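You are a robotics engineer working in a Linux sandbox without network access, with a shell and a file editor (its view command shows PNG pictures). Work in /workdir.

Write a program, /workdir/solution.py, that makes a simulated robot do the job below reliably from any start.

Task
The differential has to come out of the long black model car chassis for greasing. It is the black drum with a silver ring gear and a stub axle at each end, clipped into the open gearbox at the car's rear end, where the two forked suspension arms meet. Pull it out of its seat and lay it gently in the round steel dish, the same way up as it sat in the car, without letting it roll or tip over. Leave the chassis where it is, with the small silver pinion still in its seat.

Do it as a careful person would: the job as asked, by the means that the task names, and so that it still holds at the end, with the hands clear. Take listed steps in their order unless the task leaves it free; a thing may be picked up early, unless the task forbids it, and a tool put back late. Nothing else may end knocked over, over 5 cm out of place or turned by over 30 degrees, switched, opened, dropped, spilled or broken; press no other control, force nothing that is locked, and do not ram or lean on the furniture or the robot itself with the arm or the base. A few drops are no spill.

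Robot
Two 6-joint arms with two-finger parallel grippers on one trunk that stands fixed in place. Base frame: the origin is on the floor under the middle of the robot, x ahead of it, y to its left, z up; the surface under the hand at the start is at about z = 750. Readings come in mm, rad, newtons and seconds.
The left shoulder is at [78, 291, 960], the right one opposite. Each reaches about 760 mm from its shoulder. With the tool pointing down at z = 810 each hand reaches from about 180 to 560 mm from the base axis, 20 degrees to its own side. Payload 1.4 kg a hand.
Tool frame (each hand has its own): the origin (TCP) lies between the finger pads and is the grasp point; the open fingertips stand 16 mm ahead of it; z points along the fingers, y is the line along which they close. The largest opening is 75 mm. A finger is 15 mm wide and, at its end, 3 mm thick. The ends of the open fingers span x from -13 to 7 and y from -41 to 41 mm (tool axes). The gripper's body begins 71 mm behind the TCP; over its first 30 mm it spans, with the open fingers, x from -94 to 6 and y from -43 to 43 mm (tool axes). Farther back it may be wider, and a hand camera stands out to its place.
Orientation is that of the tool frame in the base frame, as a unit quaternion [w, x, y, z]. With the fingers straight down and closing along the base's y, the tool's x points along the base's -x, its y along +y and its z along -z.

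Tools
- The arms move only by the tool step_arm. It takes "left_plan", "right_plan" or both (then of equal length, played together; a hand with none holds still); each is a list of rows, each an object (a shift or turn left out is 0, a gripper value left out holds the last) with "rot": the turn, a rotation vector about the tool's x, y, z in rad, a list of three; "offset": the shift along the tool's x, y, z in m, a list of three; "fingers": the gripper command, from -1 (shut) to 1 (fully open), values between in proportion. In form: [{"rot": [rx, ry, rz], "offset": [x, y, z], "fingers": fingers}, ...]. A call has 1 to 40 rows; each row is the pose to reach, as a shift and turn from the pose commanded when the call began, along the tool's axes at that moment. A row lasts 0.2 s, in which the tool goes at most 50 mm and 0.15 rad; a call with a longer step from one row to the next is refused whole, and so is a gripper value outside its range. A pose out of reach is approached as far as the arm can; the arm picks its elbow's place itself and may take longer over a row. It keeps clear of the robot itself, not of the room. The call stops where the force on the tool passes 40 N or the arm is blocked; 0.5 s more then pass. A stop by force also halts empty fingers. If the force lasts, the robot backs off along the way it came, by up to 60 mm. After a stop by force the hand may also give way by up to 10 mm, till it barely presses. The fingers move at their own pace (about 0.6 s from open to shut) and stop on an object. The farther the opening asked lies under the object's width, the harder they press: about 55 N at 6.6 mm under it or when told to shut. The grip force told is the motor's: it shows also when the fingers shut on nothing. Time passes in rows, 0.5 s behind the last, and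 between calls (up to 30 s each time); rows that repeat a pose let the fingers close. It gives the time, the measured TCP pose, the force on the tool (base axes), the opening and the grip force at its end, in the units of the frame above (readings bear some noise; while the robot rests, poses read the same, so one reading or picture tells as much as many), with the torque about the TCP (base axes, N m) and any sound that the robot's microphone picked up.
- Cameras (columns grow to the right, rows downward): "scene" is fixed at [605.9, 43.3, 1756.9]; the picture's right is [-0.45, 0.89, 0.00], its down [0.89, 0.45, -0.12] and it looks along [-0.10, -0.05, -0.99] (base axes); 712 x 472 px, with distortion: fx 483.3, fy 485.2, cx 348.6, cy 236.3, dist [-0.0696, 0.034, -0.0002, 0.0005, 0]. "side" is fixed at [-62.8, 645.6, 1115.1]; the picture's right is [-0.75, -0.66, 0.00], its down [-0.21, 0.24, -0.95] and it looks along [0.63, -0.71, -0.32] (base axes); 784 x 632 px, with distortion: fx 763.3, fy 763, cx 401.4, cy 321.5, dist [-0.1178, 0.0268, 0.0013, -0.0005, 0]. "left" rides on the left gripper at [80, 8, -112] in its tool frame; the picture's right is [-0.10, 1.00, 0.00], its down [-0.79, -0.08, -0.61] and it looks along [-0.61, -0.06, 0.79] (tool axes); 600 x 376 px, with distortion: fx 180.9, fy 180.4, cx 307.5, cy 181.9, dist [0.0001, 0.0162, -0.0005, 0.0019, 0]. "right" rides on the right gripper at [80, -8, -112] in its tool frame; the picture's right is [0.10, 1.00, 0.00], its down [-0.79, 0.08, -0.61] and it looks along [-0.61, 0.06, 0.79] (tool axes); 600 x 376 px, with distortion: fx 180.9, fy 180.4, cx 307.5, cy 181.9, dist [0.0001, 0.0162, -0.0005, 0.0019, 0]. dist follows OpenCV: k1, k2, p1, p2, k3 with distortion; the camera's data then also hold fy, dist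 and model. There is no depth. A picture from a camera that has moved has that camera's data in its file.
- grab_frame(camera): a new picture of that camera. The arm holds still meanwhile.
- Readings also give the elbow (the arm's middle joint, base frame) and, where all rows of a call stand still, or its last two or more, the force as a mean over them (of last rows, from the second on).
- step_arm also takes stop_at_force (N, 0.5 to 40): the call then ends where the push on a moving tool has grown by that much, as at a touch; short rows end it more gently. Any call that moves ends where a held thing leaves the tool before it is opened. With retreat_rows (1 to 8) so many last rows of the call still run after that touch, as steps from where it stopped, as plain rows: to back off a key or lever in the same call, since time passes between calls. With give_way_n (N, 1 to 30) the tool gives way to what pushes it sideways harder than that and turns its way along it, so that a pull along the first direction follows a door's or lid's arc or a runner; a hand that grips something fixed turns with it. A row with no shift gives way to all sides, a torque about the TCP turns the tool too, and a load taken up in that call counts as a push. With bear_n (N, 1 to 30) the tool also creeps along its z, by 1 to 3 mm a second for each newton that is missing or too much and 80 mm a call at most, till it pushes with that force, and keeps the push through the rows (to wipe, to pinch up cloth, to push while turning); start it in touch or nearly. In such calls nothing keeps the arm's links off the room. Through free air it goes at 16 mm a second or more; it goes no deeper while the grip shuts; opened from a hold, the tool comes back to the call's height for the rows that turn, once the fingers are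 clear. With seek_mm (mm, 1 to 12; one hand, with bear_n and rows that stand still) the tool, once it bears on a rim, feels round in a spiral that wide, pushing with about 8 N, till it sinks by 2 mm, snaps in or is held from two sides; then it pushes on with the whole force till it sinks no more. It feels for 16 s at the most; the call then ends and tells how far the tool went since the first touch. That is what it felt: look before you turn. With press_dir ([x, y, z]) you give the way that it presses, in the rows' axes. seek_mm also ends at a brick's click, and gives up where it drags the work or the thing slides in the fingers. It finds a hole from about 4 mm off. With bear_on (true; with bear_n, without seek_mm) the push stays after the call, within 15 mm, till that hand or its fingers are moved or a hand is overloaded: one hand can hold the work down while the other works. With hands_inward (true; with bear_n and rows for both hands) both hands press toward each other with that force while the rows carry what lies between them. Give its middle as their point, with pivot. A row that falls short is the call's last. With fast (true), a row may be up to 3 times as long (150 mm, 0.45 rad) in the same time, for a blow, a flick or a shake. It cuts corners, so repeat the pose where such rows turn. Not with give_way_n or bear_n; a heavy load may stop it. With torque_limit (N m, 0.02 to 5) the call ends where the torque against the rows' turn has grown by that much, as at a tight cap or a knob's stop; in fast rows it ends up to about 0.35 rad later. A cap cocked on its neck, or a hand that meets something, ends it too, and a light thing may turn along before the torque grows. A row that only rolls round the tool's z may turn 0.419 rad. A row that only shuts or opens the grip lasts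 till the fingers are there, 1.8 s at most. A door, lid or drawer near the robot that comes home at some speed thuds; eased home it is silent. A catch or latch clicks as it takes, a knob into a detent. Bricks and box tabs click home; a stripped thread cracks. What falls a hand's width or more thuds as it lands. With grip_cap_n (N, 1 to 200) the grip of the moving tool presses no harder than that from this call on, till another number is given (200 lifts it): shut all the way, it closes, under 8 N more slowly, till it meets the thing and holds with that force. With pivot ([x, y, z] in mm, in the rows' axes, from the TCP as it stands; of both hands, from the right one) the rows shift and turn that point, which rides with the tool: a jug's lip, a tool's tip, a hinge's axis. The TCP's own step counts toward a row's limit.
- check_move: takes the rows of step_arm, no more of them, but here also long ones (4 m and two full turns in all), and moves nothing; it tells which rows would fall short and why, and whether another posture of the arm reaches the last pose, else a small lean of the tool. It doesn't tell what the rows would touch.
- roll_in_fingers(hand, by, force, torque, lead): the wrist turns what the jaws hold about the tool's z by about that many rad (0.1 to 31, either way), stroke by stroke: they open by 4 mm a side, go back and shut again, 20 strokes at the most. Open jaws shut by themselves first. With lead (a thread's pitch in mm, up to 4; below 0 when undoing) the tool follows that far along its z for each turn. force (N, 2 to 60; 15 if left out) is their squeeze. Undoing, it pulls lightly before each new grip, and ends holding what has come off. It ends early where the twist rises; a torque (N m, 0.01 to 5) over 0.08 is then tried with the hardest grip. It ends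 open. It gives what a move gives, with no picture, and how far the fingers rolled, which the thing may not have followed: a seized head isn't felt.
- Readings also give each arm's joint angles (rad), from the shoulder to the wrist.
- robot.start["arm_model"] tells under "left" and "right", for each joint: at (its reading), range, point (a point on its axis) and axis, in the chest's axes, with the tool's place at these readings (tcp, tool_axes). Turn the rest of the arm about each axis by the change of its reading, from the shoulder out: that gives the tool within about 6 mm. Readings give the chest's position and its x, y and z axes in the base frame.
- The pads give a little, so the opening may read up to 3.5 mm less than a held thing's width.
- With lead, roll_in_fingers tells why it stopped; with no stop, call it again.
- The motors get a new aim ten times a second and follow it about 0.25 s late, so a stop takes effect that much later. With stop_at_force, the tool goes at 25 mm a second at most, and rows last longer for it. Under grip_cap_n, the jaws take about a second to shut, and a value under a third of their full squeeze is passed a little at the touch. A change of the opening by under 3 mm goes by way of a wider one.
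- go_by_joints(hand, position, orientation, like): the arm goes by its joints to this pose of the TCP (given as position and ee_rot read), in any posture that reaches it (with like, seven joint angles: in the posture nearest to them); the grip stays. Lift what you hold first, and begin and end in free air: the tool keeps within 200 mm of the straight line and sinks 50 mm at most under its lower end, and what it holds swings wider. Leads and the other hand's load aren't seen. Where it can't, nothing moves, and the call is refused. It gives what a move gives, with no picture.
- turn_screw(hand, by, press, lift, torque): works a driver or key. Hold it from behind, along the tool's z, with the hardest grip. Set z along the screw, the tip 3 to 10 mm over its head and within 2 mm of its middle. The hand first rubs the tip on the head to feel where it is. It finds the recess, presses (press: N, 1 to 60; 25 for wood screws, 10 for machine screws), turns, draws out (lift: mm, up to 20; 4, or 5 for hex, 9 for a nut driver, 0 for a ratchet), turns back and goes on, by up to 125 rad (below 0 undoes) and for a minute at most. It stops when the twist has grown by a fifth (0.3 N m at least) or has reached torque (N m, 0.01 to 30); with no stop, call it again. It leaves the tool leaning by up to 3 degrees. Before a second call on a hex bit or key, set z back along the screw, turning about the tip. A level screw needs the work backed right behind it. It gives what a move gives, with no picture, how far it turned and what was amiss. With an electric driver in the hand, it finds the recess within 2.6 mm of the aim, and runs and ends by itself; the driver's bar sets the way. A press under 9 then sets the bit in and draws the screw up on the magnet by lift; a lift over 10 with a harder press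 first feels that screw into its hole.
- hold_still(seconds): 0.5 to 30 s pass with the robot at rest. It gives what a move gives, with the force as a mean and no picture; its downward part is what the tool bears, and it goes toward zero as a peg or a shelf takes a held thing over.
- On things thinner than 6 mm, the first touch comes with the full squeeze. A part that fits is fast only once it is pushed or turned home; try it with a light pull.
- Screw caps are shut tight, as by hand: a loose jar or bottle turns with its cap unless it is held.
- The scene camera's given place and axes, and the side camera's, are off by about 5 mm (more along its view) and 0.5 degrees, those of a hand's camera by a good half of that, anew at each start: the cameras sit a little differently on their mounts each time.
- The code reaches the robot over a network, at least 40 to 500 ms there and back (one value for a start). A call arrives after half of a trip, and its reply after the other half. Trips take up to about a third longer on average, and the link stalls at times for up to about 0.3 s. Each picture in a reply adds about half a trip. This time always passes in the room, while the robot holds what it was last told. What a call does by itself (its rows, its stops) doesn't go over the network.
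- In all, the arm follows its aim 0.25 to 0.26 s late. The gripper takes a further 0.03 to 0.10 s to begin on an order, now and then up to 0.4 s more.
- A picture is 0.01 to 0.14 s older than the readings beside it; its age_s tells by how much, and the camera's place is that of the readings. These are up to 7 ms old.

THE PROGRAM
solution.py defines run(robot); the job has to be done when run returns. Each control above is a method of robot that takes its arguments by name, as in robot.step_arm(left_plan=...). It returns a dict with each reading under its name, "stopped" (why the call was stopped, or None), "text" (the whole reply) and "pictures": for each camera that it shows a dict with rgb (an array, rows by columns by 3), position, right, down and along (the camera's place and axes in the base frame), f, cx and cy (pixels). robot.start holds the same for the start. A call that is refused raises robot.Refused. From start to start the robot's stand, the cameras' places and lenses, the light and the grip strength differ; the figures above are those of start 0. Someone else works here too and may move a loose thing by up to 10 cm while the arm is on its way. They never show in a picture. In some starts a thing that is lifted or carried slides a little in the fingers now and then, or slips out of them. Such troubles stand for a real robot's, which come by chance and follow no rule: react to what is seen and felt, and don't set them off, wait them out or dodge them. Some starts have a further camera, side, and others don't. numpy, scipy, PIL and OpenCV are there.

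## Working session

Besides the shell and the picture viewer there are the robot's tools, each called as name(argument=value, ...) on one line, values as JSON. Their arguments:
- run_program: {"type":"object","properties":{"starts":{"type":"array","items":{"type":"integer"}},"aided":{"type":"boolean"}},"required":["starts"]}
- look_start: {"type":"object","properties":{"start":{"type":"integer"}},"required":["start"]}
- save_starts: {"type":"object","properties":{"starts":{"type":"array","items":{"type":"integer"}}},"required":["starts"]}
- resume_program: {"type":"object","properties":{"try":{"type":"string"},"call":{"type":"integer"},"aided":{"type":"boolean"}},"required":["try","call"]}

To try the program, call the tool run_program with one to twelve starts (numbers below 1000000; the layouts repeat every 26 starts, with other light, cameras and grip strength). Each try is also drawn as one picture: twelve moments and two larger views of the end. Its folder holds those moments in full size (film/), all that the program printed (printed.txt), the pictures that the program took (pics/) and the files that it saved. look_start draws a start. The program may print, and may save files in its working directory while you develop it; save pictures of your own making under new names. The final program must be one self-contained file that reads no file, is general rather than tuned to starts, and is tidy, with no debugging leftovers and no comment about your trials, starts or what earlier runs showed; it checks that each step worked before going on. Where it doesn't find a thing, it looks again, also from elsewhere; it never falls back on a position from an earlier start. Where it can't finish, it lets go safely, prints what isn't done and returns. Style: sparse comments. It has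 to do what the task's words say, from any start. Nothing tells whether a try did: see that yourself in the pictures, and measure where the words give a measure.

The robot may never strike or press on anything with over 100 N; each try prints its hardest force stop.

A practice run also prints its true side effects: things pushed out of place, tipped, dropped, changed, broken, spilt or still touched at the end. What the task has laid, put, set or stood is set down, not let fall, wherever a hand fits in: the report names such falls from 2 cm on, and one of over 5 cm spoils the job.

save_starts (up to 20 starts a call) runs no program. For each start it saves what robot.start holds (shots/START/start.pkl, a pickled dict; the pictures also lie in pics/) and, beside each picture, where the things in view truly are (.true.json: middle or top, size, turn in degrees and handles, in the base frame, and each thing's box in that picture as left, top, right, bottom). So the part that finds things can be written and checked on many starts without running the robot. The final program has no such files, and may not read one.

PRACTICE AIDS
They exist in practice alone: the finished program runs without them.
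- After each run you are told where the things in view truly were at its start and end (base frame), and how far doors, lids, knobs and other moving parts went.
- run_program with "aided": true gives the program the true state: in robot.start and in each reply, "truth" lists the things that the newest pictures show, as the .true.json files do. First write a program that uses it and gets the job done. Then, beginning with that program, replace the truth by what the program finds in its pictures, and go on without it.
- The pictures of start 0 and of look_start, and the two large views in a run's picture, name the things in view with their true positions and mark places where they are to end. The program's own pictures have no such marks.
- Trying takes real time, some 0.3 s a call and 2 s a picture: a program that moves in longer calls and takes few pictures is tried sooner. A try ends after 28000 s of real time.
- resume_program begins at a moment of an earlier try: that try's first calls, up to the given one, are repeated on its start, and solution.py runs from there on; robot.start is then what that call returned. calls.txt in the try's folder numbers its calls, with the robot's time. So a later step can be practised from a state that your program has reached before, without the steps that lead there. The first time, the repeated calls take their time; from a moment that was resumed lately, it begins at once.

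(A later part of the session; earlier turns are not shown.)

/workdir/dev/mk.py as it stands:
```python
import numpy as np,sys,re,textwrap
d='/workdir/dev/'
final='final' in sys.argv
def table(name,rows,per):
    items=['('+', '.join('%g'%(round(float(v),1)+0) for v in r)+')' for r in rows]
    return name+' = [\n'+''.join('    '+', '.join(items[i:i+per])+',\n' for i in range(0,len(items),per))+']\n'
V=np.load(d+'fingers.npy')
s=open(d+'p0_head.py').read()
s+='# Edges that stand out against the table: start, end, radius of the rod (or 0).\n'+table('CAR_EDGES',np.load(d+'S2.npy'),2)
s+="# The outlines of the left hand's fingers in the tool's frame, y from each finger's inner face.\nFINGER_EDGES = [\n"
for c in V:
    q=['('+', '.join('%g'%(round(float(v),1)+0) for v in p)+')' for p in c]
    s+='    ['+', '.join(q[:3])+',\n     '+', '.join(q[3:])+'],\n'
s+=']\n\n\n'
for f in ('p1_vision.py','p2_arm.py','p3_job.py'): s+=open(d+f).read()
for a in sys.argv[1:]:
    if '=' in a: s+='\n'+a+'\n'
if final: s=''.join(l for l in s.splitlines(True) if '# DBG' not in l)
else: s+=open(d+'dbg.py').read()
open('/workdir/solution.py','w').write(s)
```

View /workdir/runs/058_start229/film.png

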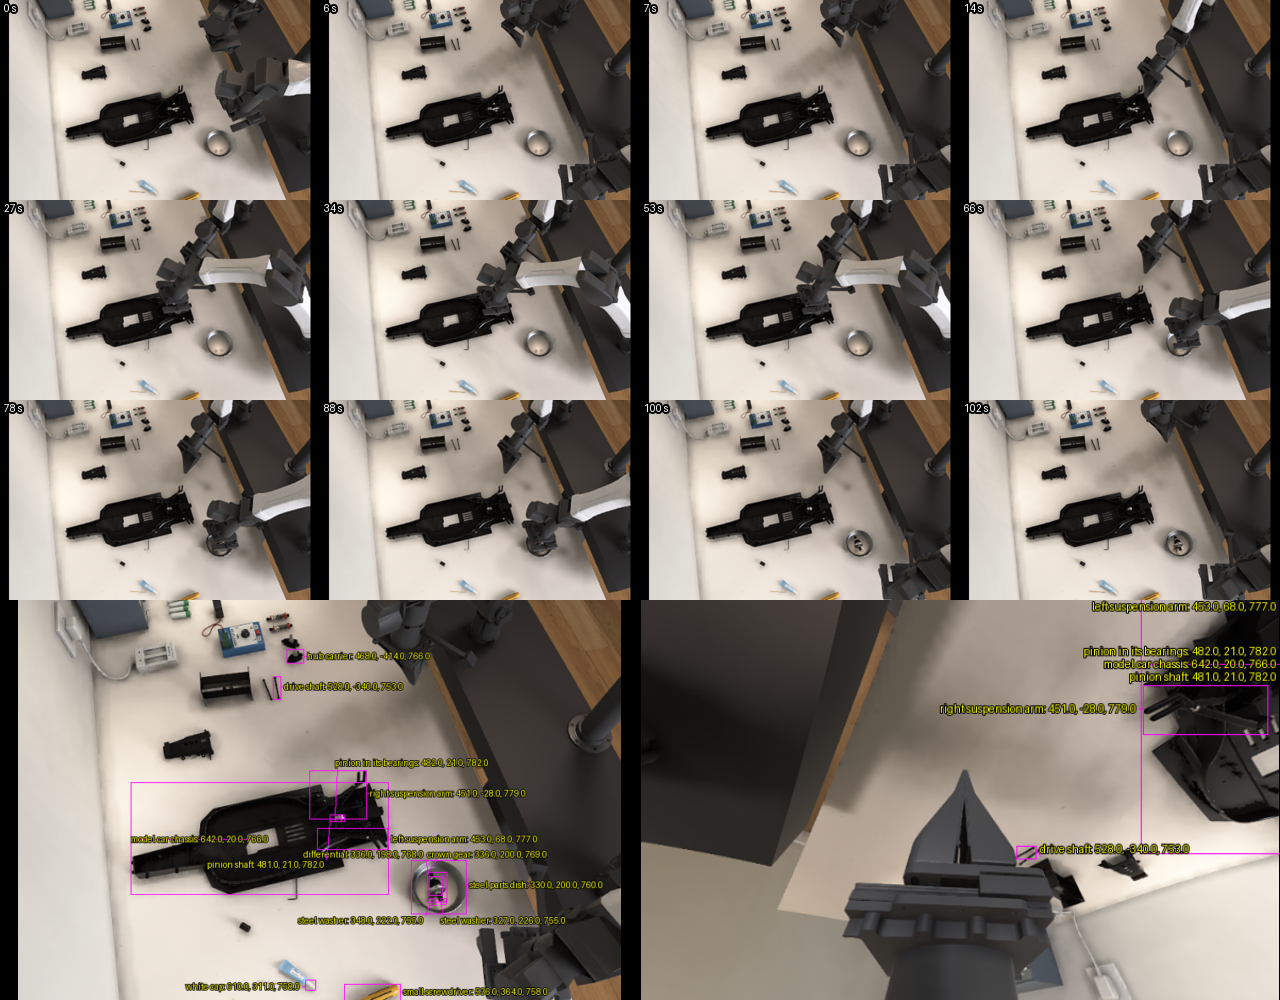

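run_program(starts=[230,231,232,233,234,235,236,237,238,239,240,243])

```text
start 230: the program ran to its end; ended at 510 s after 410 calls; force stops 0; side effects: none; picture: runs/059_start230/film.png
truly, at the start (base frame, mm): model car chassis middle [642.0, 20.0, 766.0], turned -90.0 degrees; steel parts dish middle [330.0, 200.0, 760.0], turned -90.0 degrees; steel washer middle [348.0, 222.0, 755.0], turned -90.0 degrees; steel washer middle [327.0, 226.0, 755.0], turned -50.0 degrees; right suspension arm middle [452.0, -28.0, 779.0], turned to -0.0 degrees (shut 0.0, open 22.0); left suspension arm middle [453.0, 67.0, 777.0], turned to -0.0 degrees (shut 0.0, open 22.0); differential middle [456.0, 22.0, 782.0], turned -90.0 degrees; crown gear middle [456.0, 25.0, 782.0], turned to -0.0 degrees (shut 0.0, open 360.0); pinion shaft middle [481.0, 21.0, 782.0], turned to -0.0 degrees (shut 0.0, open 360.0); pinion in its bearings middle [482.0, 21.0, 782.0], turned -90.0 degrees; small screwdriver middle [535.0, 364.0, 758.0], turned 7.0 degrees; 2 mm black hex key middle [600.0, 125.0, 751.0], turned -102.0 degrees; 3 mm silver hex key middle [512.0, 409.0, 751.0], turned -10.0 degrees; white cap middle [610.0, 311.0, 758.0], turned 39.0 degrees; thread lock tube middle [629.0, 288.0, 756.0], turned 39.0 degrees; cocktail stick middle [673.0, 292.0, 751.0], turned -18.0 degrees
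truly, at the end (base frame, mm): model car chassis middle [642.0, 20.0, 766.0], turned -91.0 degrees; steel parts dish middle [330.0, 200.0, 760.0], turned -90.0 degrees; steel washer middle [327.0, 226.0, 755.0], turned -50.0 degrees; crown gear middle [331.0, 205.0, 769.0], turned to -2.0 degrees (shut 0.0, open 360.0); differential middle [331.0, 202.0, 768.0], turned -89.0 degrees; steel washer middle [348.0, 222.0, 755.0], turned -90.0 degrees; small screwdriver middle [535.0, 364.0, 758.0], turned 7.0 degrees; 3 mm silver hex key middle [512.0, 409.0, 751.0], turned -10.0 degrees; right suspension arm middle [451.0, -26.0, 779.0], turned to -0.0 degrees (shut 0.0, open 22.0); left suspension arm middle [453.0, 70.0, 777.0], turned to -0.0 degrees (shut 0.0, open 22.0); hub carrier middle [468.0, -414.0, 766.0], turned -70.0 degrees; drive shaft middle [528.0, -340.0, 753.0], turned -94.0 degrees; pinion shaft middle [481.0, 23.0, 782.0], turned to -1.1 degrees (shut 0.0, open 360.0); pinion in its bearings middle [482.0, 23.0, 782.0], turned -91.0 degrees; white cap middle [610.0, 311.0, 758.0], turned 39.0 degrees; drive shaft middle [550.0, -340.0, 753.0], turned -84.0 degrees
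truly, parts that move: right suspension arm turns from 0 (shut) to 22 (open) degrees: -0 at the start, -0 to -0 on the way, -0 at the end; left suspension arm turns from 0 (shut) to 22 (open) degrees: -0 at the start, -0 to -0 on the way, -0 at the end; crown gear turns from 0 (shut) to 360 (open) degrees: -0 at the start, -2 to 4.2 on the way, -2 at the end; pinion shaft turns from 0 (shut) to 360 (open) degrees: -0 at the start, -1.1 to -0 on the way, -1.1 at the end; parts scale tare button slides from 0 (shut) to 2 (open) mm: -0 at the start, -0 to -0 on the way, -0 at the end
Trying again, as the differential has not come out.
The differential lies in the dish.

start 231: the program ran to its end; ended at 115 s after 74 calls; force stops 0; side effects: none; picture: runs/059_start231/film.png
truly, at the start (base frame, mm): model car chassis middle [642.0, 20.0, 766.0], turned -90.0 degrees; steel parts dish middle [330.0, 200.0, 760.0], turned -90.0 degrees; right suspension arm middle [452.0, -29.0, 779.0], turned to -0.0 degrees (shut 0.0, open 22.0); differential middle [456.0, 22.0, 782.0], turned -90.0 degrees; steel washer middle [327.0, 226.0, 755.0], turned -50.0 degrees; crown gear middle [456.0, 25.0, 782.0], turned to -0.0 degrees (shut 0.0, open 360.0); steel washer middle [348.0, 222.0, 755.0], turned -90.0 degrees; pinion shaft middle [481.0, 21.0, 782.0], turned to -0.0 degrees (shut 0.0, open 360.0); pinion in its bearings middle [482.0, 21.0, 782.0], turned -90.0 degrees; left suspension arm middle [453.0, 67.0, 777.0], turned to -0.0 degrees (shut 0.0, open 22.0); drive shaft middle [528.0, -340.0, 753.0], turned -94.0 degrees; drive shaft middle [550.0, -340.0, 753.0], turned -84.0 degrees; hub carrier middle [468.0, -414.0, 766.0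], turned -70.0 degrees; 2 mm black hex key middle [600.0, 125.0, 751.0], turned -102.0 degrees; hub carrier middle [467.0, -462.0, 766.0], turned -120.0 degrees; small screwdriver middle [536.0, 364.0, 758.0], turned 7.0 degrees
truly, at the end (base frame, mm): model car chassis middle [642.0, 20.0, 766.0], turned -90.0 degrees; steel parts dish middle [330.0, 200.0, 760.0], turned -90.0 degrees; steel washer middle [327.0, 227.0, 755.0], turned -50.0 degrees; crown gear middle [331.0, 207.0, 769.0], turned to -4.9 degrees (shut 0.0, open 360.0); differential middle [331.0, 204.0, 768.0], turned -90.0 degrees; steel washer middle [348.0, 222.0, 755.0], turned -90.0 degrees; small screwdriver middle [536.0, 364.0, 758.0], turned 7.0 degrees; 3 mm silver hex key middle [512.0, 409.0, 751.0], turned -10.0 degrees; right suspension arm middle [452.0, -28.0, 779.0], turned to -0.0 degrees (shut 0.0, open 22.0); pinion shaft middle [481.0, 21.0, 782.0], turned to -0.6 degrees (shut 0.0, open 360.0); pinion in its bearings middle [482.0, 21.0, 782.0], turned -90.0 degrees; hub carrier middle [468.0, -414.0, 766.0], turned -70.0 degrees; left suspension arm middle [453.0, 67.0, 777.0], turned to -0.0 degrees (shut 0.0, open 22.0); drive shaft middle [528.0, -340.0, 753.0], turned -94.0 degrees; white cap middle [610.0, 311.0, 758.0], turned 39.0 degrees; parts scale tare button middle [479.0, 595.0, 769.0], slid to -0.0 (shut 0.0, open 2.0)
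truly, parts that move: right suspension arm turns from 0 (shut) to 22 (open) degrees: -0 at the start, -0 to -0 on the way, -0 at the end; crown gear turns from 0 (shut) to 360 (open) degrees: -0 at the start, -4.9 to 0.1 on the way, -4.9 at the end; pinion shaft turns from 0 (shut) to 360 (open) degrees: -0 at the start, -0.6 to 0.3 on the way, -0.6 at the end; left suspension arm turns from 0 (shut) to 22 (open) degrees: -0 at the start, -0 to -0 on the way, -0 at the end; parts scale tare button slides from 0 (shut) to 2 (open) mm: -0 at the start, -0 to -0 on the way, -0 at the end
The differential lies in the dish.

start 232: the program ran to its end; ended at 114 s after 73 calls; force stops 0; side effects: none; picture: runs/059_start232/film.png
truly, at the start (base frame, mm): model car chassis middle [642.0, 20.0, 766.0], turned -90.0 degrees; steel parts dish middle [330.0, 200.0, 760.0], turned -90.0 degrees; steel washer middle [327.0, 226.0, 755.0], turned -50.0 degrees; steel washer middle [348.0, 222.0, 755.0], turned -90.0 degrees; left suspension arm middle [453.0, 67.0, 777.0], turned to -0.0 degrees (shut 0.0, open 22.0); right suspension arm middle [452.0, -29.0, 779.0], turned to -0.0 degrees (shut 0.0, open 22.0); crown gear middle [456.0, 25.0, 782.0], turned to -0.0 degrees (shut 0.0, open 360.0); differential middle [456.0, 22.0, 782.0], turned -90.0 degrees; pinion shaft middle [481.0, 21.0, 782.0], turned to -0.0 degrees (shut 0.0, open 360.0); pinion in its bearings middle [482.0, 21.0, 782.0], turned -90.0 degrees; small screwdriver middle [536.0, 364.0, 758.0], turned 7.0 degrees; 2 mm black hex key middle [600.0, 125.0, 751.0], turned -102.0 degrees; 3 mm silver hex key middle [512.0, 409.0, 751.0], turned -10.0 degrees; white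 cap middle [610.0, 311.0, 758.0], turned 39.0 degrees; thread lock tube middle [629.0, 288.0, 756.0], turned 39.0 degrees; drive shaft middle [528.0, -340.0, 753.0], turned -94.0 degrees
truly, at the end (base frame, mm): model car chassis middle [642.0, 20.0, 766.0], turned -90.0 degrees; steel parts dish middle [330.0, 200.0, 760.0], turned -90.0 degrees; steel washer middle [327.0, 226.0, 755.0], turned -50.0 degrees; crown gear middle [334.0, 203.0, 769.0], turned to 3.1 degrees (shut 0.0, open 360.0); steel washer middle [348.0, 222.0, 755.0], turned -90.0 degrees; differential middle [334.0, 200.0, 768.0], turned -90.0 degrees; small screwdriver middle [536.0, 364.0, 758.0], turned 7.0 degrees; 3 mm silver hex key middle [512.0, 409.0, 751.0], turned -10.0 degrees; right suspension arm middle [452.0, -28.0, 779.0], turned to -0.0 degrees (shut 0.0, open 22.0); hub carrier middle [468.0, -414.0, 766.0], turned -70.0 degrees; pinion shaft middle [481.0, 21.0, 782.0], turned to 0.1 degrees (shut 0.0, open 360.0); drive shaft middle [528.0, -340.0, 753.0], turned -94.0 degrees; pinion in its bearings middle [482.0, 21.0, 782.0], turned -90.0 degrees; left suspension arm middle [453.0, 67.0, 777.0], turned to -0.0 degrees (shut 0.0, open 22.0); drive shaft middle [550.0, -340.0, 753.0], turned -84.0 degrees; parts scale tare button middle [479.0, 595.0, 769.0], slid to -0.0 (shut 0.0, open 2.0)
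truly, parts that move: left suspension arm turns from 0 (shut) to 22 (open) degrees: -0 at the start, -0 to -0 on the way, -0 at the end; right suspension arm turns from 0 (shut) to 22 (open) degrees: -0 at the start, -0 to -0 on the way, -0 at the end; crown gear turns from 0 (shut) to 360 (open) degrees: -0 at the start, -0 to 3.1 on the way, 3.1 at the end; pinion shaft turns from 0 (shut) to 360 (open) degrees: -0 at the start, -0 to 0.3 on the way, 0.1 at the end; parts scale tare button slides from 0 (shut) to 2 (open) mm: -0 at the start, -0 to -0 on the way, -0 at the end
The differential lies in the dish.

start 233: the program ran to its end; ended at 106 s after 72 calls; force stops 0; side effects: none; picture: runs/059_start233/film.png
truly, at the start (base frame, mm): model car chassis middle [642.0, 20.0, 766.0], turned -90.0 degrees; steel parts dish middle [330.0, 200.0, 760.0], turned -90.0 degrees; steel washer middle [348.0, 222.0, 755.0], turned -90.0 degrees; left suspension arm middle [453.0, 67.0, 777.0], turned to -0.0 degrees (shut 0.0, open 22.0); steel washer middle [327.0, 226.0, 755.0], turned -50.0 degrees; crown gear middle [456.0, 25.0, 782.0], turned to -0.0 degrees (shut 0.0, open 360.0); differential middle [456.0, 22.0, 782.0], turned -90.0 degrees; pinion shaft middle [481.0, 21.0, 782.0], turned to -0.0 degrees (shut 0.0, open 360.0); pinion in its bearings middle [482.0, 21.0, 782.0], turned -90.0 degrees; right suspension arm middle [452.0, -29.0, 779.0], turned to -0.0 degrees (shut 0.0, open 22.0); 2 mm black hex key middle [600.0, 125.0, 751.0], turned -102.0 degrees; small screwdriver middle [536.0, 364.0, 758.0], turned 7.0 degrees; white cap middle [610.0, 311.0, 758.0], turned 39.0 degrees; 3 mm silver hex key middle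 [512.0, 409.0, 751.0], turned -10.0 degrees; thread lock tube middle [629.0, 288.0, 756.0], turned 39.0 degrees; drive cup middle [704.0, 182.0, 756.0], turned 47.0 degrees
truly, at the end (base frame, mm): model car chassis middle [642.0, 20.0, 766.0], turned -90.0 degrees; steel parts dish middle [330.0, 200.0, 760.0], turned -90.0 degrees; steel washer middle [327.0, 226.0, 755.0], turned -50.0 degrees; crown gear middle [335.0, 202.0, 769.0], turned to 0.9 degrees (shut 0.0, open 360.0); steel washer middle [348.0, 222.0, 755.0], turned -90.0 degrees; differential middle [335.0, 199.0, 768.0], turned -90.0 degrees; small screwdriver middle [536.0, 364.0, 758.0], turned 7.0 degrees; 3 mm silver hex key middle [512.0, 409.0, 751.0], turned -10.0 degrees; right suspension arm middle [451.0, -28.0, 779.0], turned to -0.0 degrees (shut 0.0, open 22.0); hub carrier middle [468.0, -414.0, 766.0], turned -70.0 degrees; drive shaft middle [528.0, -340.0, 753.0], turned -94.0 degrees; pinion shaft middle [481.0, 21.0, 782.0], turned to -0.1 degrees (shut 0.0, open 360.0); pinion in its bearings middle [482.0, 21.0, 782.0], turned -90.0 degrees; left suspension arm middle [453.0, 68.0, 777.0], turned to -0.0 degrees (shut 0.0, open 22.0); drive shaft middle [550.0, -340.0, 753.0], turned -84.0 degrees; white cap middle [610.0, 311.0, 758.0], turned 39.0 degrees
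truly, parts that move: left suspension arm turns from 0 (shut) to 22 (open) degrees: -0 at the start, -0 to -0 on the way, -0 at the end; crown gear turns from 0 (shut) to 360 (open) degrees: -0 at the start, -1.3 to 0.9 on the way, 0.9 at the end; pinion shaft turns from 0 (shut) to 360 (open) degrees: -0 at the start, -0.1 to 0.2 on the way, -0.1 at the end; right suspension arm turns from 0 (shut) to 22 (open) degrees: -0 at the start, -0 to -0 on the way, -0 at the end; parts scale tare button slides from 0 (shut) to 2 (open) mm: -0 at the start, -0 to -0 on the way, -0 at the end
The differential lies in the dish.

start 234: the program ran to its end; ended at 93 s after 73 calls; force stops 0; side effects: none; picture: runs/059_start234/film.png
truly, at the start (base frame, mm): model car chassis middle [642.0, 70.0, 766.0], turned -90.0 degrees; steel parts dish middle [330.0, 250.0, 760.0], turned -90.0 degrees; steel washer middle [327.0, 276.0, 755.0], turned -50.0 degrees; steel washer middle [348.0, 272.0, 755.0], turned -90.0 degrees; left suspension arm middle [453.0, 117.0, 777.0], turned to -0.0 degrees (shut 0.0, open 22.0); crown gear middle [456.0, 75.0, 782.0], turned to -0.0 degrees (shut 0.0, open 360.0); differential middle [456.0, 72.0, 782.0], turned -90.0 degrees; right suspension arm middle [452.0, 21.0, 779.0], turned to -0.0 degrees (shut 0.0, open 22.0); pinion shaft middle [481.0, 71.0, 782.0], turned to -0.0 degrees (shut 0.0, open 360.0); pinion in its bearings middle [482.0, 71.0, 782.0], turned -90.0 degrees; 2 mm black hex key middle [600.0, 175.0, 751.0], turned -102.0 degrees; small screwdriver middle [536.0, 414.0, 758.0], turned 7.0 degrees; drive shaft middle [528.0, -290.0, 753.0], turned -94.0 degrees; 3 mm silver hex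 key middle [512.0, 459.0, 751.0], turned -10.0 degrees; hub carrier middle [468.0, -364.0, 766.0], turned -70.0 degrees; drive shaft middle [550.0, -290.0, 753.0], turned -84.0 degrees
truly, at the end (base frame, mm): model car chassis middle [642.0, 69.0, 766.0], turned -90.0 degrees; steel parts dish middle [330.0, 250.0, 760.0], turned -90.0 degrees; steel washer middle [327.0, 276.0, 755.0], turned -50.0 degrees; crown gear middle [333.0, 253.0, 769.0], turned to -0.1 degrees (shut 0.0, open 360.0); differential middle [333.0, 250.0, 768.0], turned -90.0 degrees; steel washer middle [348.0, 272.0, 755.0], turned -90.0 degrees; small screwdriver middle [536.0, 414.0, 758.0], turned 7.0 degrees; 3 mm silver hex key middle [512.0, 459.0, 751.0], turned -10.0 degrees; hub carrier middle [468.0, -364.0, 766.0], turned -70.0 degrees; left suspension arm middle [453.0, 116.0, 777.0], turned to -0.0 degrees (shut 0.0, open 22.0); drive shaft middle [528.0, -290.0, 753.0], turned -94.0 degrees; right suspension arm middle [452.0, 20.0, 779.0], turned to -0.0 degrees (shut 0.0, open 22.0); hub carrier middle [467.0, -412.0, 766.0], turned -120.0 degrees; drive shaft middle [550.0, -290.0, 753.0], turned -84.0 degrees; pinion shaft middle [481.0, 70.0, 782.0], turned to 0.1 degrees (shut 0.0, open 360.0); pinion in its bearings middle [482.0, 70.0, 782.0], turned -90.0 degrees
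truly, parts that move: left suspension arm turns from 0 (shut) to 22 (open) degrees: -0 at the start, -0 to -0 on the way, -0 at the end; crown gear turns from 0 (shut) to 360 (open) degrees: -0 at the start, -0.2 to 0.1 on the way, -0.1 at the end; right suspension arm turns from 0 (shut) to 22 (open) degrees: -0 at the start, -0 to -0 on the way, -0 at the end; pinion shaft turns from 0 (shut) to 360 (open) degrees: -0 at the start, -0 to 0.4 on the way, 0.1 at the end
The differential lies in the dish.

start 235: the program ran to its end; ended at 110 s after 79 calls; force stops 0; side effects: none; picture: runs/059_start235/film.png
truly, at the start (base frame, mm): model car chassis middle [592.0, 20.0, 766.0], turned -90.0 degrees; steel parts dish middle [280.0, 200.0, 760.0], turned -90.0 degrees; left suspension arm middle [403.0, 67.0, 777.0], turned to -0.0 degrees (shut 0.0, open 22.0); crown gear middle [406.0, 25.0, 782.0], turned to -0.0 degrees (shut 0.0, open 360.0); differential middle [406.0, 22.0, 782.0], turned -90.0 degrees; steel washer middle [298.0, 222.0, 755.0], turned -90.0 degrees; steel washer middle [277.0, 226.0, 755.0], turned -50.0 degrees; pinion shaft middle [431.0, 21.0, 782.0], turned to -0.0 degrees (shut 0.0, open 360.0); pinion in its bearings middle [432.0, 21.0, 782.0], turned -90.0 degrees; right suspension arm middle [402.0, -29.0, 779.0], turned to -0.0 degrees (shut 0.0, open 22.0); 2 mm black hex key middle [550.0, 125.0, 751.0], turned -102.0 degrees; small screwdriver middle [486.0, 364.0, 758.0], turned 7.0 degrees; white cap middle [560.0, 311.0, 758.0], turned 39.0 degrees; thread lock tube middle [579.0, 288.0, 756.0], turned 39.0 degrees; 3 mm silver hex key middle [462.0, 409.0, 751.0], turned -10.0 degrees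; drive cup middle [654.0, 182.0, 756.0], turned 47.0 degrees
truly, at the end (base frame, mm): model car chassis middle [592.0, 20.0, 766.0], turned -90.0 degrees; steel parts dish middle [281.0, 199.0, 760.0], turned -91.0 degrees; steel washer middle [279.0, 226.0, 755.0], turned -51.0 degrees; steel washer middle [300.0, 221.0, 755.0], turned -91.0 degrees; crown gear middle [292.0, 197.0, 769.0], turned to 2.7 degrees (shut 0.0, open 360.0); differential middle [290.0, 195.0, 768.0], turned -150.0 degrees; small screwdriver middle [486.0, 364.0, 758.0], turned 7.0 degrees; 3 mm silver hex key middle [462.0, 409.0, 751.0], turned -10.0 degrees; right suspension arm middle [402.0, -28.0, 779.0], turned to -0.0 degrees (shut 0.0, open 22.0); drive shaft middle [478.0, -340.0, 753.0], turned -94.0 degrees; pinion shaft middle [431.0, 21.0, 782.0], turned to 0.1 degrees (shut 0.0, open 360.0); pinion in its bearings middle [432.0, 21.0, 782.0], turned -90.0 degrees; hub carrier middle [418.0, -414.0, 766.0], turned -70.0 degrees; white cap middle [560.0, 311.0, 758.0], turned 39.0 degrees; drive shaft middle [500.0, -340.0, 753.0], turned -84.0 degrees; left suspension arm middle [403.0, 68.0, 777.0], turned to -0.0 degrees (shut 0.0, open 22.0)
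truly, parts that move: left suspension arm turns from 0 (shut) to 22 (open) degrees: -0 at the start, -0 to -0 on the way, -0 at the end; crown gear turns from 0 (shut) to 360 (open) degrees: -0 at the start, -0 to 2.7 on the way, 2.7 at the end; pinion shaft turns from 0 (shut) to 360 (open) degrees: -0 at the start, -0 to 0.1 on the way, 0.1 at the end; right suspension arm turns from 0 (shut) to 22 (open) degrees: -0 at the start, -0 to -0 on the way, -0 at the end; parts scale tare button slides from 0 (shut) to 2 (open) mm: -0 at the start, -0 to -0 on the way, -0 at the end
The differential lies in the dish.

start 236: the program ran to its end; ended at 98 s after 78 calls; force stops 0; side effects: none; picture: runs/059_start236/film.png
truly, at the start (base frame, mm): model car chassis middle [642.0, 20.0, 766.0], turned -90.0 degrees; steel parts dish middle [330.0, 200.0, 760.0], turned -90.0 degrees; right suspension arm middle [452.0, -29.0, 779.0], turned to -0.0 degrees (shut 0.0, open 22.0); steel washer middle [327.0, 226.0, 755.0], turned -50.0 degrees; steel washer middle [348.0, 222.0, 755.0], turned -90.0 degrees; differential middle [456.0, 22.0, 782.0], turned -90.0 degrees; crown gear middle [456.0, 25.0, 782.0], turned to -0.0 degrees (shut 0.0, open 360.0); left suspension arm middle [453.0, 67.0, 777.0], turned to -0.0 degrees (shut 0.0, open 22.0); pinion shaft middle [481.0, 21.0, 782.0], turned to -0.0 degrees (shut 0.0, open 360.0); pinion in its bearings middle [482.0, 21.0, 782.0], turned -90.0 degrees; drive shaft middle [528.0, -340.0, 753.0], turned -94.0 degrees; hub carrier middle [468.0, -414.0, 766.0], turned -70.0 degrees; drive shaft middle [550.0, -340.0, 753.0], turned -84.0 degrees; hub carrier middle [467.0, -462.0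, 766.0], turned -120.0 degrees; small screwdriver middle [536.0, 364.0, 758.0], turned 7.0 degrees; 2 mm black hex key middle [600.0, 125.0, 751.0], turned -102.0 degrees
truly, at the end (base frame, mm): model car chassis middle [642.0, 20.0, 766.0], turned -90.0 degrees; steel parts dish middle [330.0, 200.0, 760.0], turned -90.0 degrees; steel washer middle [327.0, 226.0, 755.0], turned -50.0 degrees; crown gear middle [334.0, 202.0, 769.0], turned to 3.5 degrees (shut 0.0, open 360.0); steel washer middle [348.0, 222.0, 755.0], turned -90.0 degrees; differential middle [334.0, 199.0, 768.0], turned -90.0 degrees; small screwdriver middle [536.0, 364.0, 758.0], turned 7.0 degrees; 3 mm silver hex key middle [512.0, 409.0, 751.0], turned -10.0 degrees; right suspension arm middle [451.0, -28.0, 779.0], turned to -0.0 degrees (shut 0.0, open 22.0); hub carrier middle [468.0, -414.0, 766.0], turned -70.0 degrees; left suspension arm middle [453.0, 68.0, 777.0], turned to -0.0 degrees (shut 0.0, open 22.0); drive shaft middle [528.0, -340.0, 753.0], turned -94.0 degrees; pinion shaft middle [481.0, 21.0, 782.0], turned to -0.6 degrees (shut 0.0, open 360.0); pinion in its bearings middle [482.0, 21.0, 782.0], turned -90.0 degrees; drive shaft middle [550.0, -340.0, 753.0], turned -84.0 degrees; white cap middle [610.0, 311.0, 758.0], turned 39.0 degrees
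truly, parts that move: right suspension arm turns from 0 (shut) to 22 (open) degrees: -0 at the start, -0 to -0 on the way, -0 at the end; crown gear turns from 0 (shut) to 360 (open) degrees: -0 at the start, -0.2 to 3.5 on the way, 3.5 at the end; left suspension arm turns from 0 (shut) to 22 (open) degrees: -0 at the start, -0 to -0 on the way, -0 at the end; pinion shaft turns from 0 (shut) to 360 (open) degrees: -0 at the start, -0.6 to -0 on the way, -0.6 at the end; parts scale tare button slides from 0 (shut) to 2 (open) mm: -0 at the start, -0 to -0 on the way, -0 at the end
The differential lies in the dish.

start 237: the program ran to its end; ended at 105 s after 71 calls; force stops 0; side effects: none; picture: runs/059_start237/film.png
truly, at the start (base frame, mm): model car chassis middle [642.0, 70.0, 766.0], turned -90.0 degrees; steel parts dish middle [330.0, 250.0, 760.0], turned -90.0 degrees; steel washer middle [348.0, 272.0, 755.0], turned -90.0 degrees; steel washer middle [327.0, 276.0, 755.0], turned -50.0 degrees; left suspension arm middle [453.0, 117.0, 777.0], turned to -0.0 degrees (shut 0.0, open 22.0); crown gear middle [456.0, 75.0, 782.0], turned to -0.0 degrees (shut 0.0, open 360.0); differential middle [456.0, 72.0, 782.0], turned -90.0 degrees; right suspension arm middle [452.0, 22.0, 779.0], turned to -0.0 degrees (shut 0.0, open 22.0); pinion shaft middle [481.0, 71.0, 782.0], turned to -0.0 degrees (shut 0.0, open 360.0); pinion in its bearings middle [482.0, 71.0, 782.0], turned -90.0 degrees; 2 mm black hex key middle [600.0, 175.0, 751.0], turned -102.0 degrees; small screwdriver middle [535.0, 414.0, 758.0], turned 7.0 degrees; drive shaft middle [528.0, -290.0, 753.0], turned -94.0 degrees; wheel nut middle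 [465.0, -365.0, 780.0], turned -70.0 degrees; hub carrier middle [468.0, -364.0, 766.0], turned -70.0 degrees; drive shaft middle [550.0, -290.0, 753.0], turned -84.0 degrees
truly, at the end (base frame, mm): model car chassis middle [642.0, 70.0, 766.0], turned -90.0 degrees; steel parts dish middle [330.0, 250.0, 760.0], turned -90.0 degrees; steel washer middle [327.0, 276.0, 755.0], turned -50.0 degrees; crown gear middle [333.0, 252.0, 769.0], turned to 5.4 degrees (shut 0.0, open 360.0); differential middle [333.0, 250.0, 768.0], turned -90.0 degrees; steel washer middle [348.0, 272.0, 755.0], turned -90.0 degrees; small screwdriver middle [535.0, 414.0, 758.0], turned 7.0 degrees; wheel nut middle [465.0, -365.0, 780.0], turned -70.0 degrees; 3 mm silver hex key middle [512.0, 459.0, 751.0], turned -10.0 degrees; hub carrier middle [468.0, -364.0, 766.0], turned -70.0 degrees; left suspension arm middle [452.0, 117.0, 777.0], turned to -0.0 degrees (shut 0.0, open 22.0); drive shaft middle [528.0, -290.0, 753.0], turned -94.0 degrees; right suspension arm middle [451.0, 21.0, 779.0], turned to -0.0 degrees (shut 0.0, open 22.0); drive shaft middle [550.0, -290.0, 753.0], turned -84.0 degrees; pinion shaft middle [481.0, 71.0, 782.0], turned to 3.0 degrees (shut 0.0, open 360.0); pinion in its bearings middle [482.0, 71.0, 782.0], turned -90.0 degrees
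truly, parts that move: left suspension arm turns from 0 (shut) to 22 (open) degrees: -0 at the start, -0 to -0 on the way, -0 at the end; crown gear turns from 0 (shut) to 360 (open) degrees: -0 at the start, -1.2 to 5.4 on the way, 5.4 at the end; right suspension arm turns from 0 (shut) to 22 (open) degrees: -0 at the start, -0 to -0 on the way, -0 at the end; pinion shaft turns from 0 (shut) to 360 (open) degrees: -0 at the start, -0.1 to 3 on the way, 3 at the end
The differential lies in the dish.

start 238: the program ran to its end; ended at 101 s after 82 calls; force stops 0; side effects: none; picture: runs/059_start238/film.png
truly, at the start (base frame, mm): model car chassis middle [592.0, 20.0, 766.0], turned -90.0 degrees; steel parts dish middle [280.0, 200.0, 760.0], turned -90.0 degrees; steel washer middle [298.0, 222.0, 755.0], turned -90.0 degrees; steel washer middle [277.0, 226.0, 755.0], turned -50.0 degrees; right suspension arm middle [402.0, -29.0, 779.0], turned to -0.0 degrees (shut 0.0, open 22.0); left suspension arm middle [403.0, 67.0, 777.0], turned to -0.0 degrees (shut 0.0, open 22.0); crown gear middle [406.0, 25.0, 782.0], turned to -0.0 degrees (shut 0.0, open 360.0); differential middle [406.0, 22.0, 782.0], turned -90.0 degrees; pinion shaft middle [431.0, 21.0, 782.0], turned to -0.0 degrees (shut 0.0, open 360.0); pinion in its bearings middle [432.0, 21.0, 782.0], turned -90.0 degrees; small screwdriver middle [486.0, 364.0, 758.0], turned 7.0 degrees; drive shaft middle [478.0, -340.0, 753.0], turned -94.0 degrees; 2 mm black hex key middle [550.0, 125.0, 751.0], turned -102.0 degrees; drive shaft middle [500.0, -340.0, 753.0], turned -84.0 degrees; 3 mm silver hex key middle [462.0, 409.0, 751.0], turned -10.0 degrees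; wheel nut middle [415.0, -415.0, 780.0], turned -70.0 degrees
truly, at the end (base frame, mm): model car chassis middle [592.0, 20.0, 766.0], turned -90.0 degrees; steel parts dish middle [280.0, 200.0, 760.0], turned -90.0 degrees; steel washer middle [277.0, 226.0, 755.0], turned -50.0 degrees; steel washer middle [298.0, 222.0, 755.0], turned -90.0 degrees; crown gear middle [286.0, 199.0, 769.0], turned to 3.8 degrees (shut 0.0, open 360.0); differential middle [284.0, 197.0, 768.0], turned -150.0 degrees; small screwdriver middle [486.0, 364.0, 758.0], turned 7.0 degrees; 3 mm silver hex key middle [462.0, 409.0, 751.0], turned -10.0 degrees; right suspension arm middle [402.0, -29.0, 779.0], turned to -0.0 degrees (shut 0.0, open 22.0); wheel nut middle [415.0, -415.0, 780.0], turned -70.0 degrees; drive shaft middle [478.0, -340.0, 753.0], turned -94.0 degrees; hub carrier middle [418.0, -414.0, 766.0], turned -70.0 degrees; pinion shaft middle [431.0, 21.0, 782.0], turned to 0.1 degrees (shut 0.0, open 360.0); pinion in its bearings middle [432.0, 21.0, 782.0], turned -90.0 degrees; drive shaft middle [500.0, -340.0, 753.0], turned -84.0 degrees; white cap middle [560.0, 311.0, 758.0], turned 39.0 degrees
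truly, parts that move: right suspension arm turns from 0 (shut) to 22 (open) degrees: -0 at the start, -0 to -0 on the way, -0 at the end; left suspension arm turns from 0 (shut) to 22 (open) degrees: -0 at the start, -0 to -0 on the way, -0 at the end; crown gear turns from 0 (shut) to 360 (open) degrees: -0 at the start, -0.3 to 3.8 on the way, 3.8 at the end; pinion shaft turns from 0 (shut) to 360 (open) degrees: -0 at the start, -0.1 to 0.1 on the way, 0.1 at the end
The differential lies in the dish.

start 239: the program ran to its end; ended at 113 s after 77 calls; force stops 0; side effects: none; picture: runs/059_start239/film.png
truly, at the start (base frame, mm): model car chassis middle [642.0, 20.0, 766.0], turned -90.0 degrees; steel parts dish middle [330.0, 200.0, 760.0], turned -90.0 degrees; steel washer middle [327.0, 226.0, 755.0], turned -50.0 degrees; steel washer middle [348.0, 222.0, 755.0], turned -90.0 degrees; right suspension arm middle [452.0, -29.0, 779.0], turned to -0.0 degrees (shut 0.0, open 22.0); left suspension arm middle [453.0, 67.0, 777.0], turned to -0.0 degrees (shut 0.0, open 22.0); crown gear middle [456.0, 25.0, 782.0], turned to -0.0 degrees (shut 0.0, open 360.0); differential middle [456.0, 22.0, 782.0], turned -90.0 degrees; pinion shaft middle [481.0, 21.0, 782.0], turned to -0.0 degrees (shut 0.0, open 360.0); pinion in its bearings middle [482.0, 21.0, 782.0], turned -90.0 degrees; small screwdriver middle [536.0, 364.0, 758.0], turned 7.0 degrees; wheel nut middle [465.0, -415.0, 780.0], turned -70.0 degrees; drive shaft middle [528.0, -340.0, 753.0], turned -94.0 degrees; 2 mm black hex key middle [600.0, 125.0, 751.0], turned -102.0 degrees; hub carrier middle [468.0, -414.0, 766.0], turned -70.0 degrees; drive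 shaft middle [550.0, -340.0, 753.0], turned -84.0 degrees
truly, at the end (base frame, mm): model car chassis middle [642.0, 20.0, 766.0], turned -90.0 degrees; steel parts dish middle [330.0, 200.0, 760.0], turned -90.0 degrees; steel washer middle [327.0, 226.0, 755.0], turned -50.0 degrees; crown gear middle [334.0, 203.0, 769.0], turned to 0.5 degrees (shut 0.0, open 360.0); steel washer middle [348.0, 222.0, 755.0], turned -90.0 degrees; differential middle [334.0, 200.0, 768.0], turned -91.0 degrees; small screwdriver middle [536.0, 364.0, 758.0], turned 7.0 degrees; 3 mm silver hex key middle [512.0, 409.0, 751.0], turned -10.0 degrees; right suspension arm middle [452.0, -28.0, 779.0], turned to -0.0 degrees (shut 0.0, open 22.0); wheel nut middle [465.0, -415.0, 780.0], turned -70.0 degrees; hub carrier middle [468.0, -414.0, 766.0], turned -70.0 degrees; pinion shaft middle [481.0, 21.0, 782.0], turned to -0.6 degrees (shut 0.0, open 360.0); drive shaft middle [528.0, -340.0, 753.0], turned -94.0 degrees; pinion in its bearings middle [482.0, 21.0, 782.0], turned -90.0 degrees; left suspension arm middle [453.0, 67.0, 777.0], turned to -0.0 degrees (shut 0.0, open 22.0); drive shaft middle [550.0, -340.0, 753.0], turned -84.0 degrees
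truly, parts that move: right suspension arm turns from 0 (shut) to 22 (open) degrees: -0 at the start, -0 to -0 on the way, -0 at the end; left suspension arm turns from 0 (shut) to 22 (open) degrees: -0 at the start, -0 to -0 on the way, -0 at the end; crown gear turns from 0 (shut) to 360 (open) degrees: -0 at the start, -0.4 to 0.5 on the way, 0.5 at the end; pinion shaft turns from 0 (shut) to 360 (open) degrees: -0 at the start, -0.6 to 0.2 on the way, -0.6 at the end; parts scale tare button slides from 0 (shut) to 2 (open) mm: -0 at the start, -0 to -0 on the way, -0 at the end
The differential lies in the dish.

start 240: the program ran to its end; ended at 105 s after 75 calls; force stops 0; side effects: none; picture: runs/059_start240/film.png
truly, at the start (base frame, mm): model car chassis middle [642.0, 70.0, 766.0], turned -90.0 degrees; steel parts dish middle [330.0, 250.0, 760.0], turned -90.0 degrees; steel washer middle [348.0, 272.0, 755.0], turned -90.0 degrees; steel washer middle [327.0, 276.0, 755.0], turned -50.0 degrees; left suspension arm middle [453.0, 117.0, 777.0], turned to -0.0 degrees (shut 0.0, open 22.0); crown gear middle [456.0, 75.0, 782.0], turned to -0.0 degrees (shut 0.0, open 360.0); differential middle [456.0, 72.0, 782.0], turned -90.0 degrees; pinion shaft middle [481.0, 71.0, 782.0], turned to -0.0 degrees (shut 0.0, open 360.0); pinion in its bearings middle [482.0, 71.0, 782.0], turned -90.0 degrees; small screwdriver middle [536.0, 414.0, 758.0], turned 7.0 degrees; right suspension arm middle [452.0, 21.0, 779.0], turned to -0.0 degrees (shut 0.0, open 22.0); 3 mm silver hex key middle [512.0, 459.0, 751.0], turned -10.0 degrees; 2 mm black hex key middle [600.0, 175.0, 751.0], turned -102.0 degrees; white cap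 middle [610.0, 361.0, 758.0], turned 39.0 degrees; thread lock tube middle [629.0, 338.0, 756.0], turned 39.0 degrees; cocktail stick middle [673.0, 342.0, 751.0], turned -18.0 degrees
truly, at the end (base frame, mm): model car chassis middle [642.0, 69.0, 766.0], turned -90.0 degrees; steel parts dish middle [330.0, 250.0, 760.0], turned -90.0 degrees; steel washer middle [327.0, 276.0, 755.0], turned -50.0 degrees; crown gear middle [335.0, 253.0, 769.0], turned to 3.9 degrees (shut 0.0, open 360.0); differential middle [335.0, 250.0, 768.0], turned -90.0 degrees; steel washer middle [348.0, 272.0, 755.0], turned -90.0 degrees; small screwdriver middle [536.0, 414.0, 758.0], turned 7.0 degrees; 3 mm silver hex key middle [512.0, 459.0, 751.0], turned -10.0 degrees; hub carrier middle [468.0, -364.0, 766.0], turned -70.0 degrees; left suspension arm middle [452.0, 116.0, 777.0], turned to -0.0 degrees (shut 0.0, open 22.0); drive shaft middle [528.0, -290.0, 753.0], turned -94.0 degrees; right suspension arm middle [451.0, 20.0, 779.0], turned to -0.0 degrees (shut 0.0, open 22.0); hub carrier middle [467.0, -412.0, 766.0], turned -120.0 degrees; drive shaft middle [550.0, -290.0, 753.0], turned -84.0 degrees; pinion shaft middle [481.0, 70.0, 782.0], turned to -0.4 degrees (shut 0.0, open 360.0); pinion in its bearings middle [482.0, 70.0, 782.0], turned -90.0 degrees
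truly, parts that move: left suspension arm turns from 0 (shut) to 22 (open) degrees: -0 at the start, -0 to -0 on the way, -0 at the end; crown gear turns from 0 (shut) to 360 (open) degrees: -0 at the start, -0.3 to 3.9 on the way, 3.9 at the end; pinion shaft turns from 0 (shut) to 360 (open) degrees: -0 at the start, -0.4 to -0 on the way, -0.4 at the end; right suspension arm turns from 0 (shut) to 22 (open) degrees: -0 at the start, -0 to -0 on the way, -0 at the end
The differential lies in the dish.

start 243: the program ran to its end; ended at 870 s after 588 calls; force stops 0; side effects: differential tipped; picture: runs/059_start243/film.png
truly, at the start (base frame, mm): model car chassis middle [642.0, 70.0, 766.0], turned -90.0 degrees; steel parts dish middle [330.0, 250.0, 760.0], turned -90.0 degrees; steel washer middle [327.0, 276.0, 755.0], turned -50.0 degrees; steel washer middle [348.0, 272.0, 755.0], turned -90.0 degrees; right suspension arm middle [452.0, 21.0, 779.0], turned to -0.0 degrees (shut 0.0, open 22.0); left suspension arm middle [453.0, 117.0, 777.0], turned to -0.0 degrees (shut 0.0, open 22.0); crown gear middle [456.0, 75.0, 782.0], turned to -0.0 degrees (shut 0.0, open 360.0); differential middle [456.0, 72.0, 782.0], turned -90.0 degrees; pinion shaft middle [481.0, 71.0, 782.0], turned to -0.0 degrees (shut 0.0, open 360.0); pinion in its bearings middle [482.0, 71.0, 782.0], turned -90.0 degrees; small screwdriver middle [536.0, 414.0, 758.0], turned 7.0 degrees; 2 mm black hex key middle [600.0, 175.0, 751.0], turned -102.0 degrees; drive shaft middle [528.0, -290.0, 753.0], turned -94.0 degrees; hub carrier middle [468.0, -364.0, 766.0], turned -70.0 degrees; 3 mm silver hex key middle [512.0, 459.0, 751.0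], turned -10.0 degrees; drive shaft middle [550.0, -290.0, 753.0], turned -84.0 degrees
truly, at the end (base frame, mm): model car chassis middle [642.0, 70.0, 766.0], turned -90.0 degrees; steel parts dish middle [325.0, 246.0, 760.0], turned -90.0 degrees; crown gear middle [327.0, 250.0, 769.0], turned to 2.6 degrees (shut 0.0, open 360.0); steel washer middle [324.0, 274.0, 755.0], turned -50.0 degrees; differential middle [327.0, 247.0, 768.0], turned -89.0 degrees; steel washer middle [345.0, 270.0, 755.0], turned -90.0 degrees; small screwdriver middle [536.0, 414.0, 758.0], turned 7.0 degrees; 3 mm silver hex key middle [512.0, 459.0, 751.0], turned -10.0 degrees; left suspension arm middle [453.0, 117.0, 777.0], turned to -0.0 degrees (shut 0.0, open 22.0); hub carrier middle [468.0, -364.0, 766.0], turned -70.0 degrees; drive shaft middle [528.0, -290.0, 753.0], turned -94.0 degrees; right suspension arm middle [451.0, 21.0, 779.0], turned to -0.0 degrees (shut 0.0, open 22.0); hub carrier middle [467.0, -412.0, 766.0], turned -120.0 degrees; drive shaft middle [550.0, -290.0, 753.0], turned -84.0 degrees; pinion shaft middle [481.0, 71.0, 782.0], turned to 2.9 degrees (shut 0.0, open 360.0); pinion in its bearings middle [482.0, 71.0, 782.0], turned -90.0 degrees
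truly, parts that move: right suspension arm turns from 0 (shut) to 22 (open) degrees: -0 at the start, -0 to -0 on the way, -0 at the end; left suspension arm turns from 0 (shut) to 22 (open) degrees: -0 at the start, -0 to -0 on the way, -0 at the end; crown gear turns from 0 (shut) to 360 (open) degrees: -0 at the start, -0 to 2.6 on the way, 2.6 at the end; pinion shaft turns from 0 (shut) to 360 (open) degrees: -0 at the start, -0.1 to 2.9 on the way, 2.9 at the end; parts scale tare button slides from 0 (shut) to 2 (open) mm: -0 at the start, -0 to -0 on the way, -0 at the end
Trying again, as the left arm stopped in row 10 (left hand): the held thing left the tool.
Trying again, as the left arm stopped in row 7 (left hand): the held thing left the tool.
Trying again, as the left arm stopped in row 3 (left hand): the held thing left the tool.
Trying again, as the left arm stopped in row 7 (left hand): the held thing left the tool.
The differential lies in the dish.
```

```bash
cd /workdir/dev; python3 mk.py; sed -n 1,400p /workdir/runs/059_start243/calls.txt | awk '$1>35 && $1<75' | cut -c1-150 | head -50
```

```text
36 49.5 s grab_frame
37 52.0 s step_arm
38 54.3 s step_arm
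39 55.9 s step_arm
40 57.6 s step_arm
41 59.2 s step_arm
42 60.9 s step_arm
43 62.7 s step_arm
44 63.0 s grab_frame
45 68.8 s step_arm
46 70.6 s step_arm
47 71.0 s grab_frame
48 71.5 s check_move
49 74.9 s step_arm
50 77.7 s step_arm
51 80.0 s step_arm
52 81.6 s step_arm
53 84.9 s step_arm
54 87.7 s hold_still
55 88.1 s grab_frame
56 88.6 s grab_frame
57 89.2 s check_move
58 92.4 s step_arm
59 92.8 s grab_frame
60 94.4 s check_move
61 96.6 s step_arm
62 97.0 s grab_frame
63 99.1 s step_arm
64 99.4 s grab_frame
65 101.3 s step_arm
66 101.6 s grab_frame
67 103.7 s step_arm
68 104.0 s grab_frame
69 106.3 s step_arm
70 106.7 s grab_frame
71 109.1 s step_arm
72 110.6 s step_arm
73 112.6 s step_arm
74 113.0 s check_move
```

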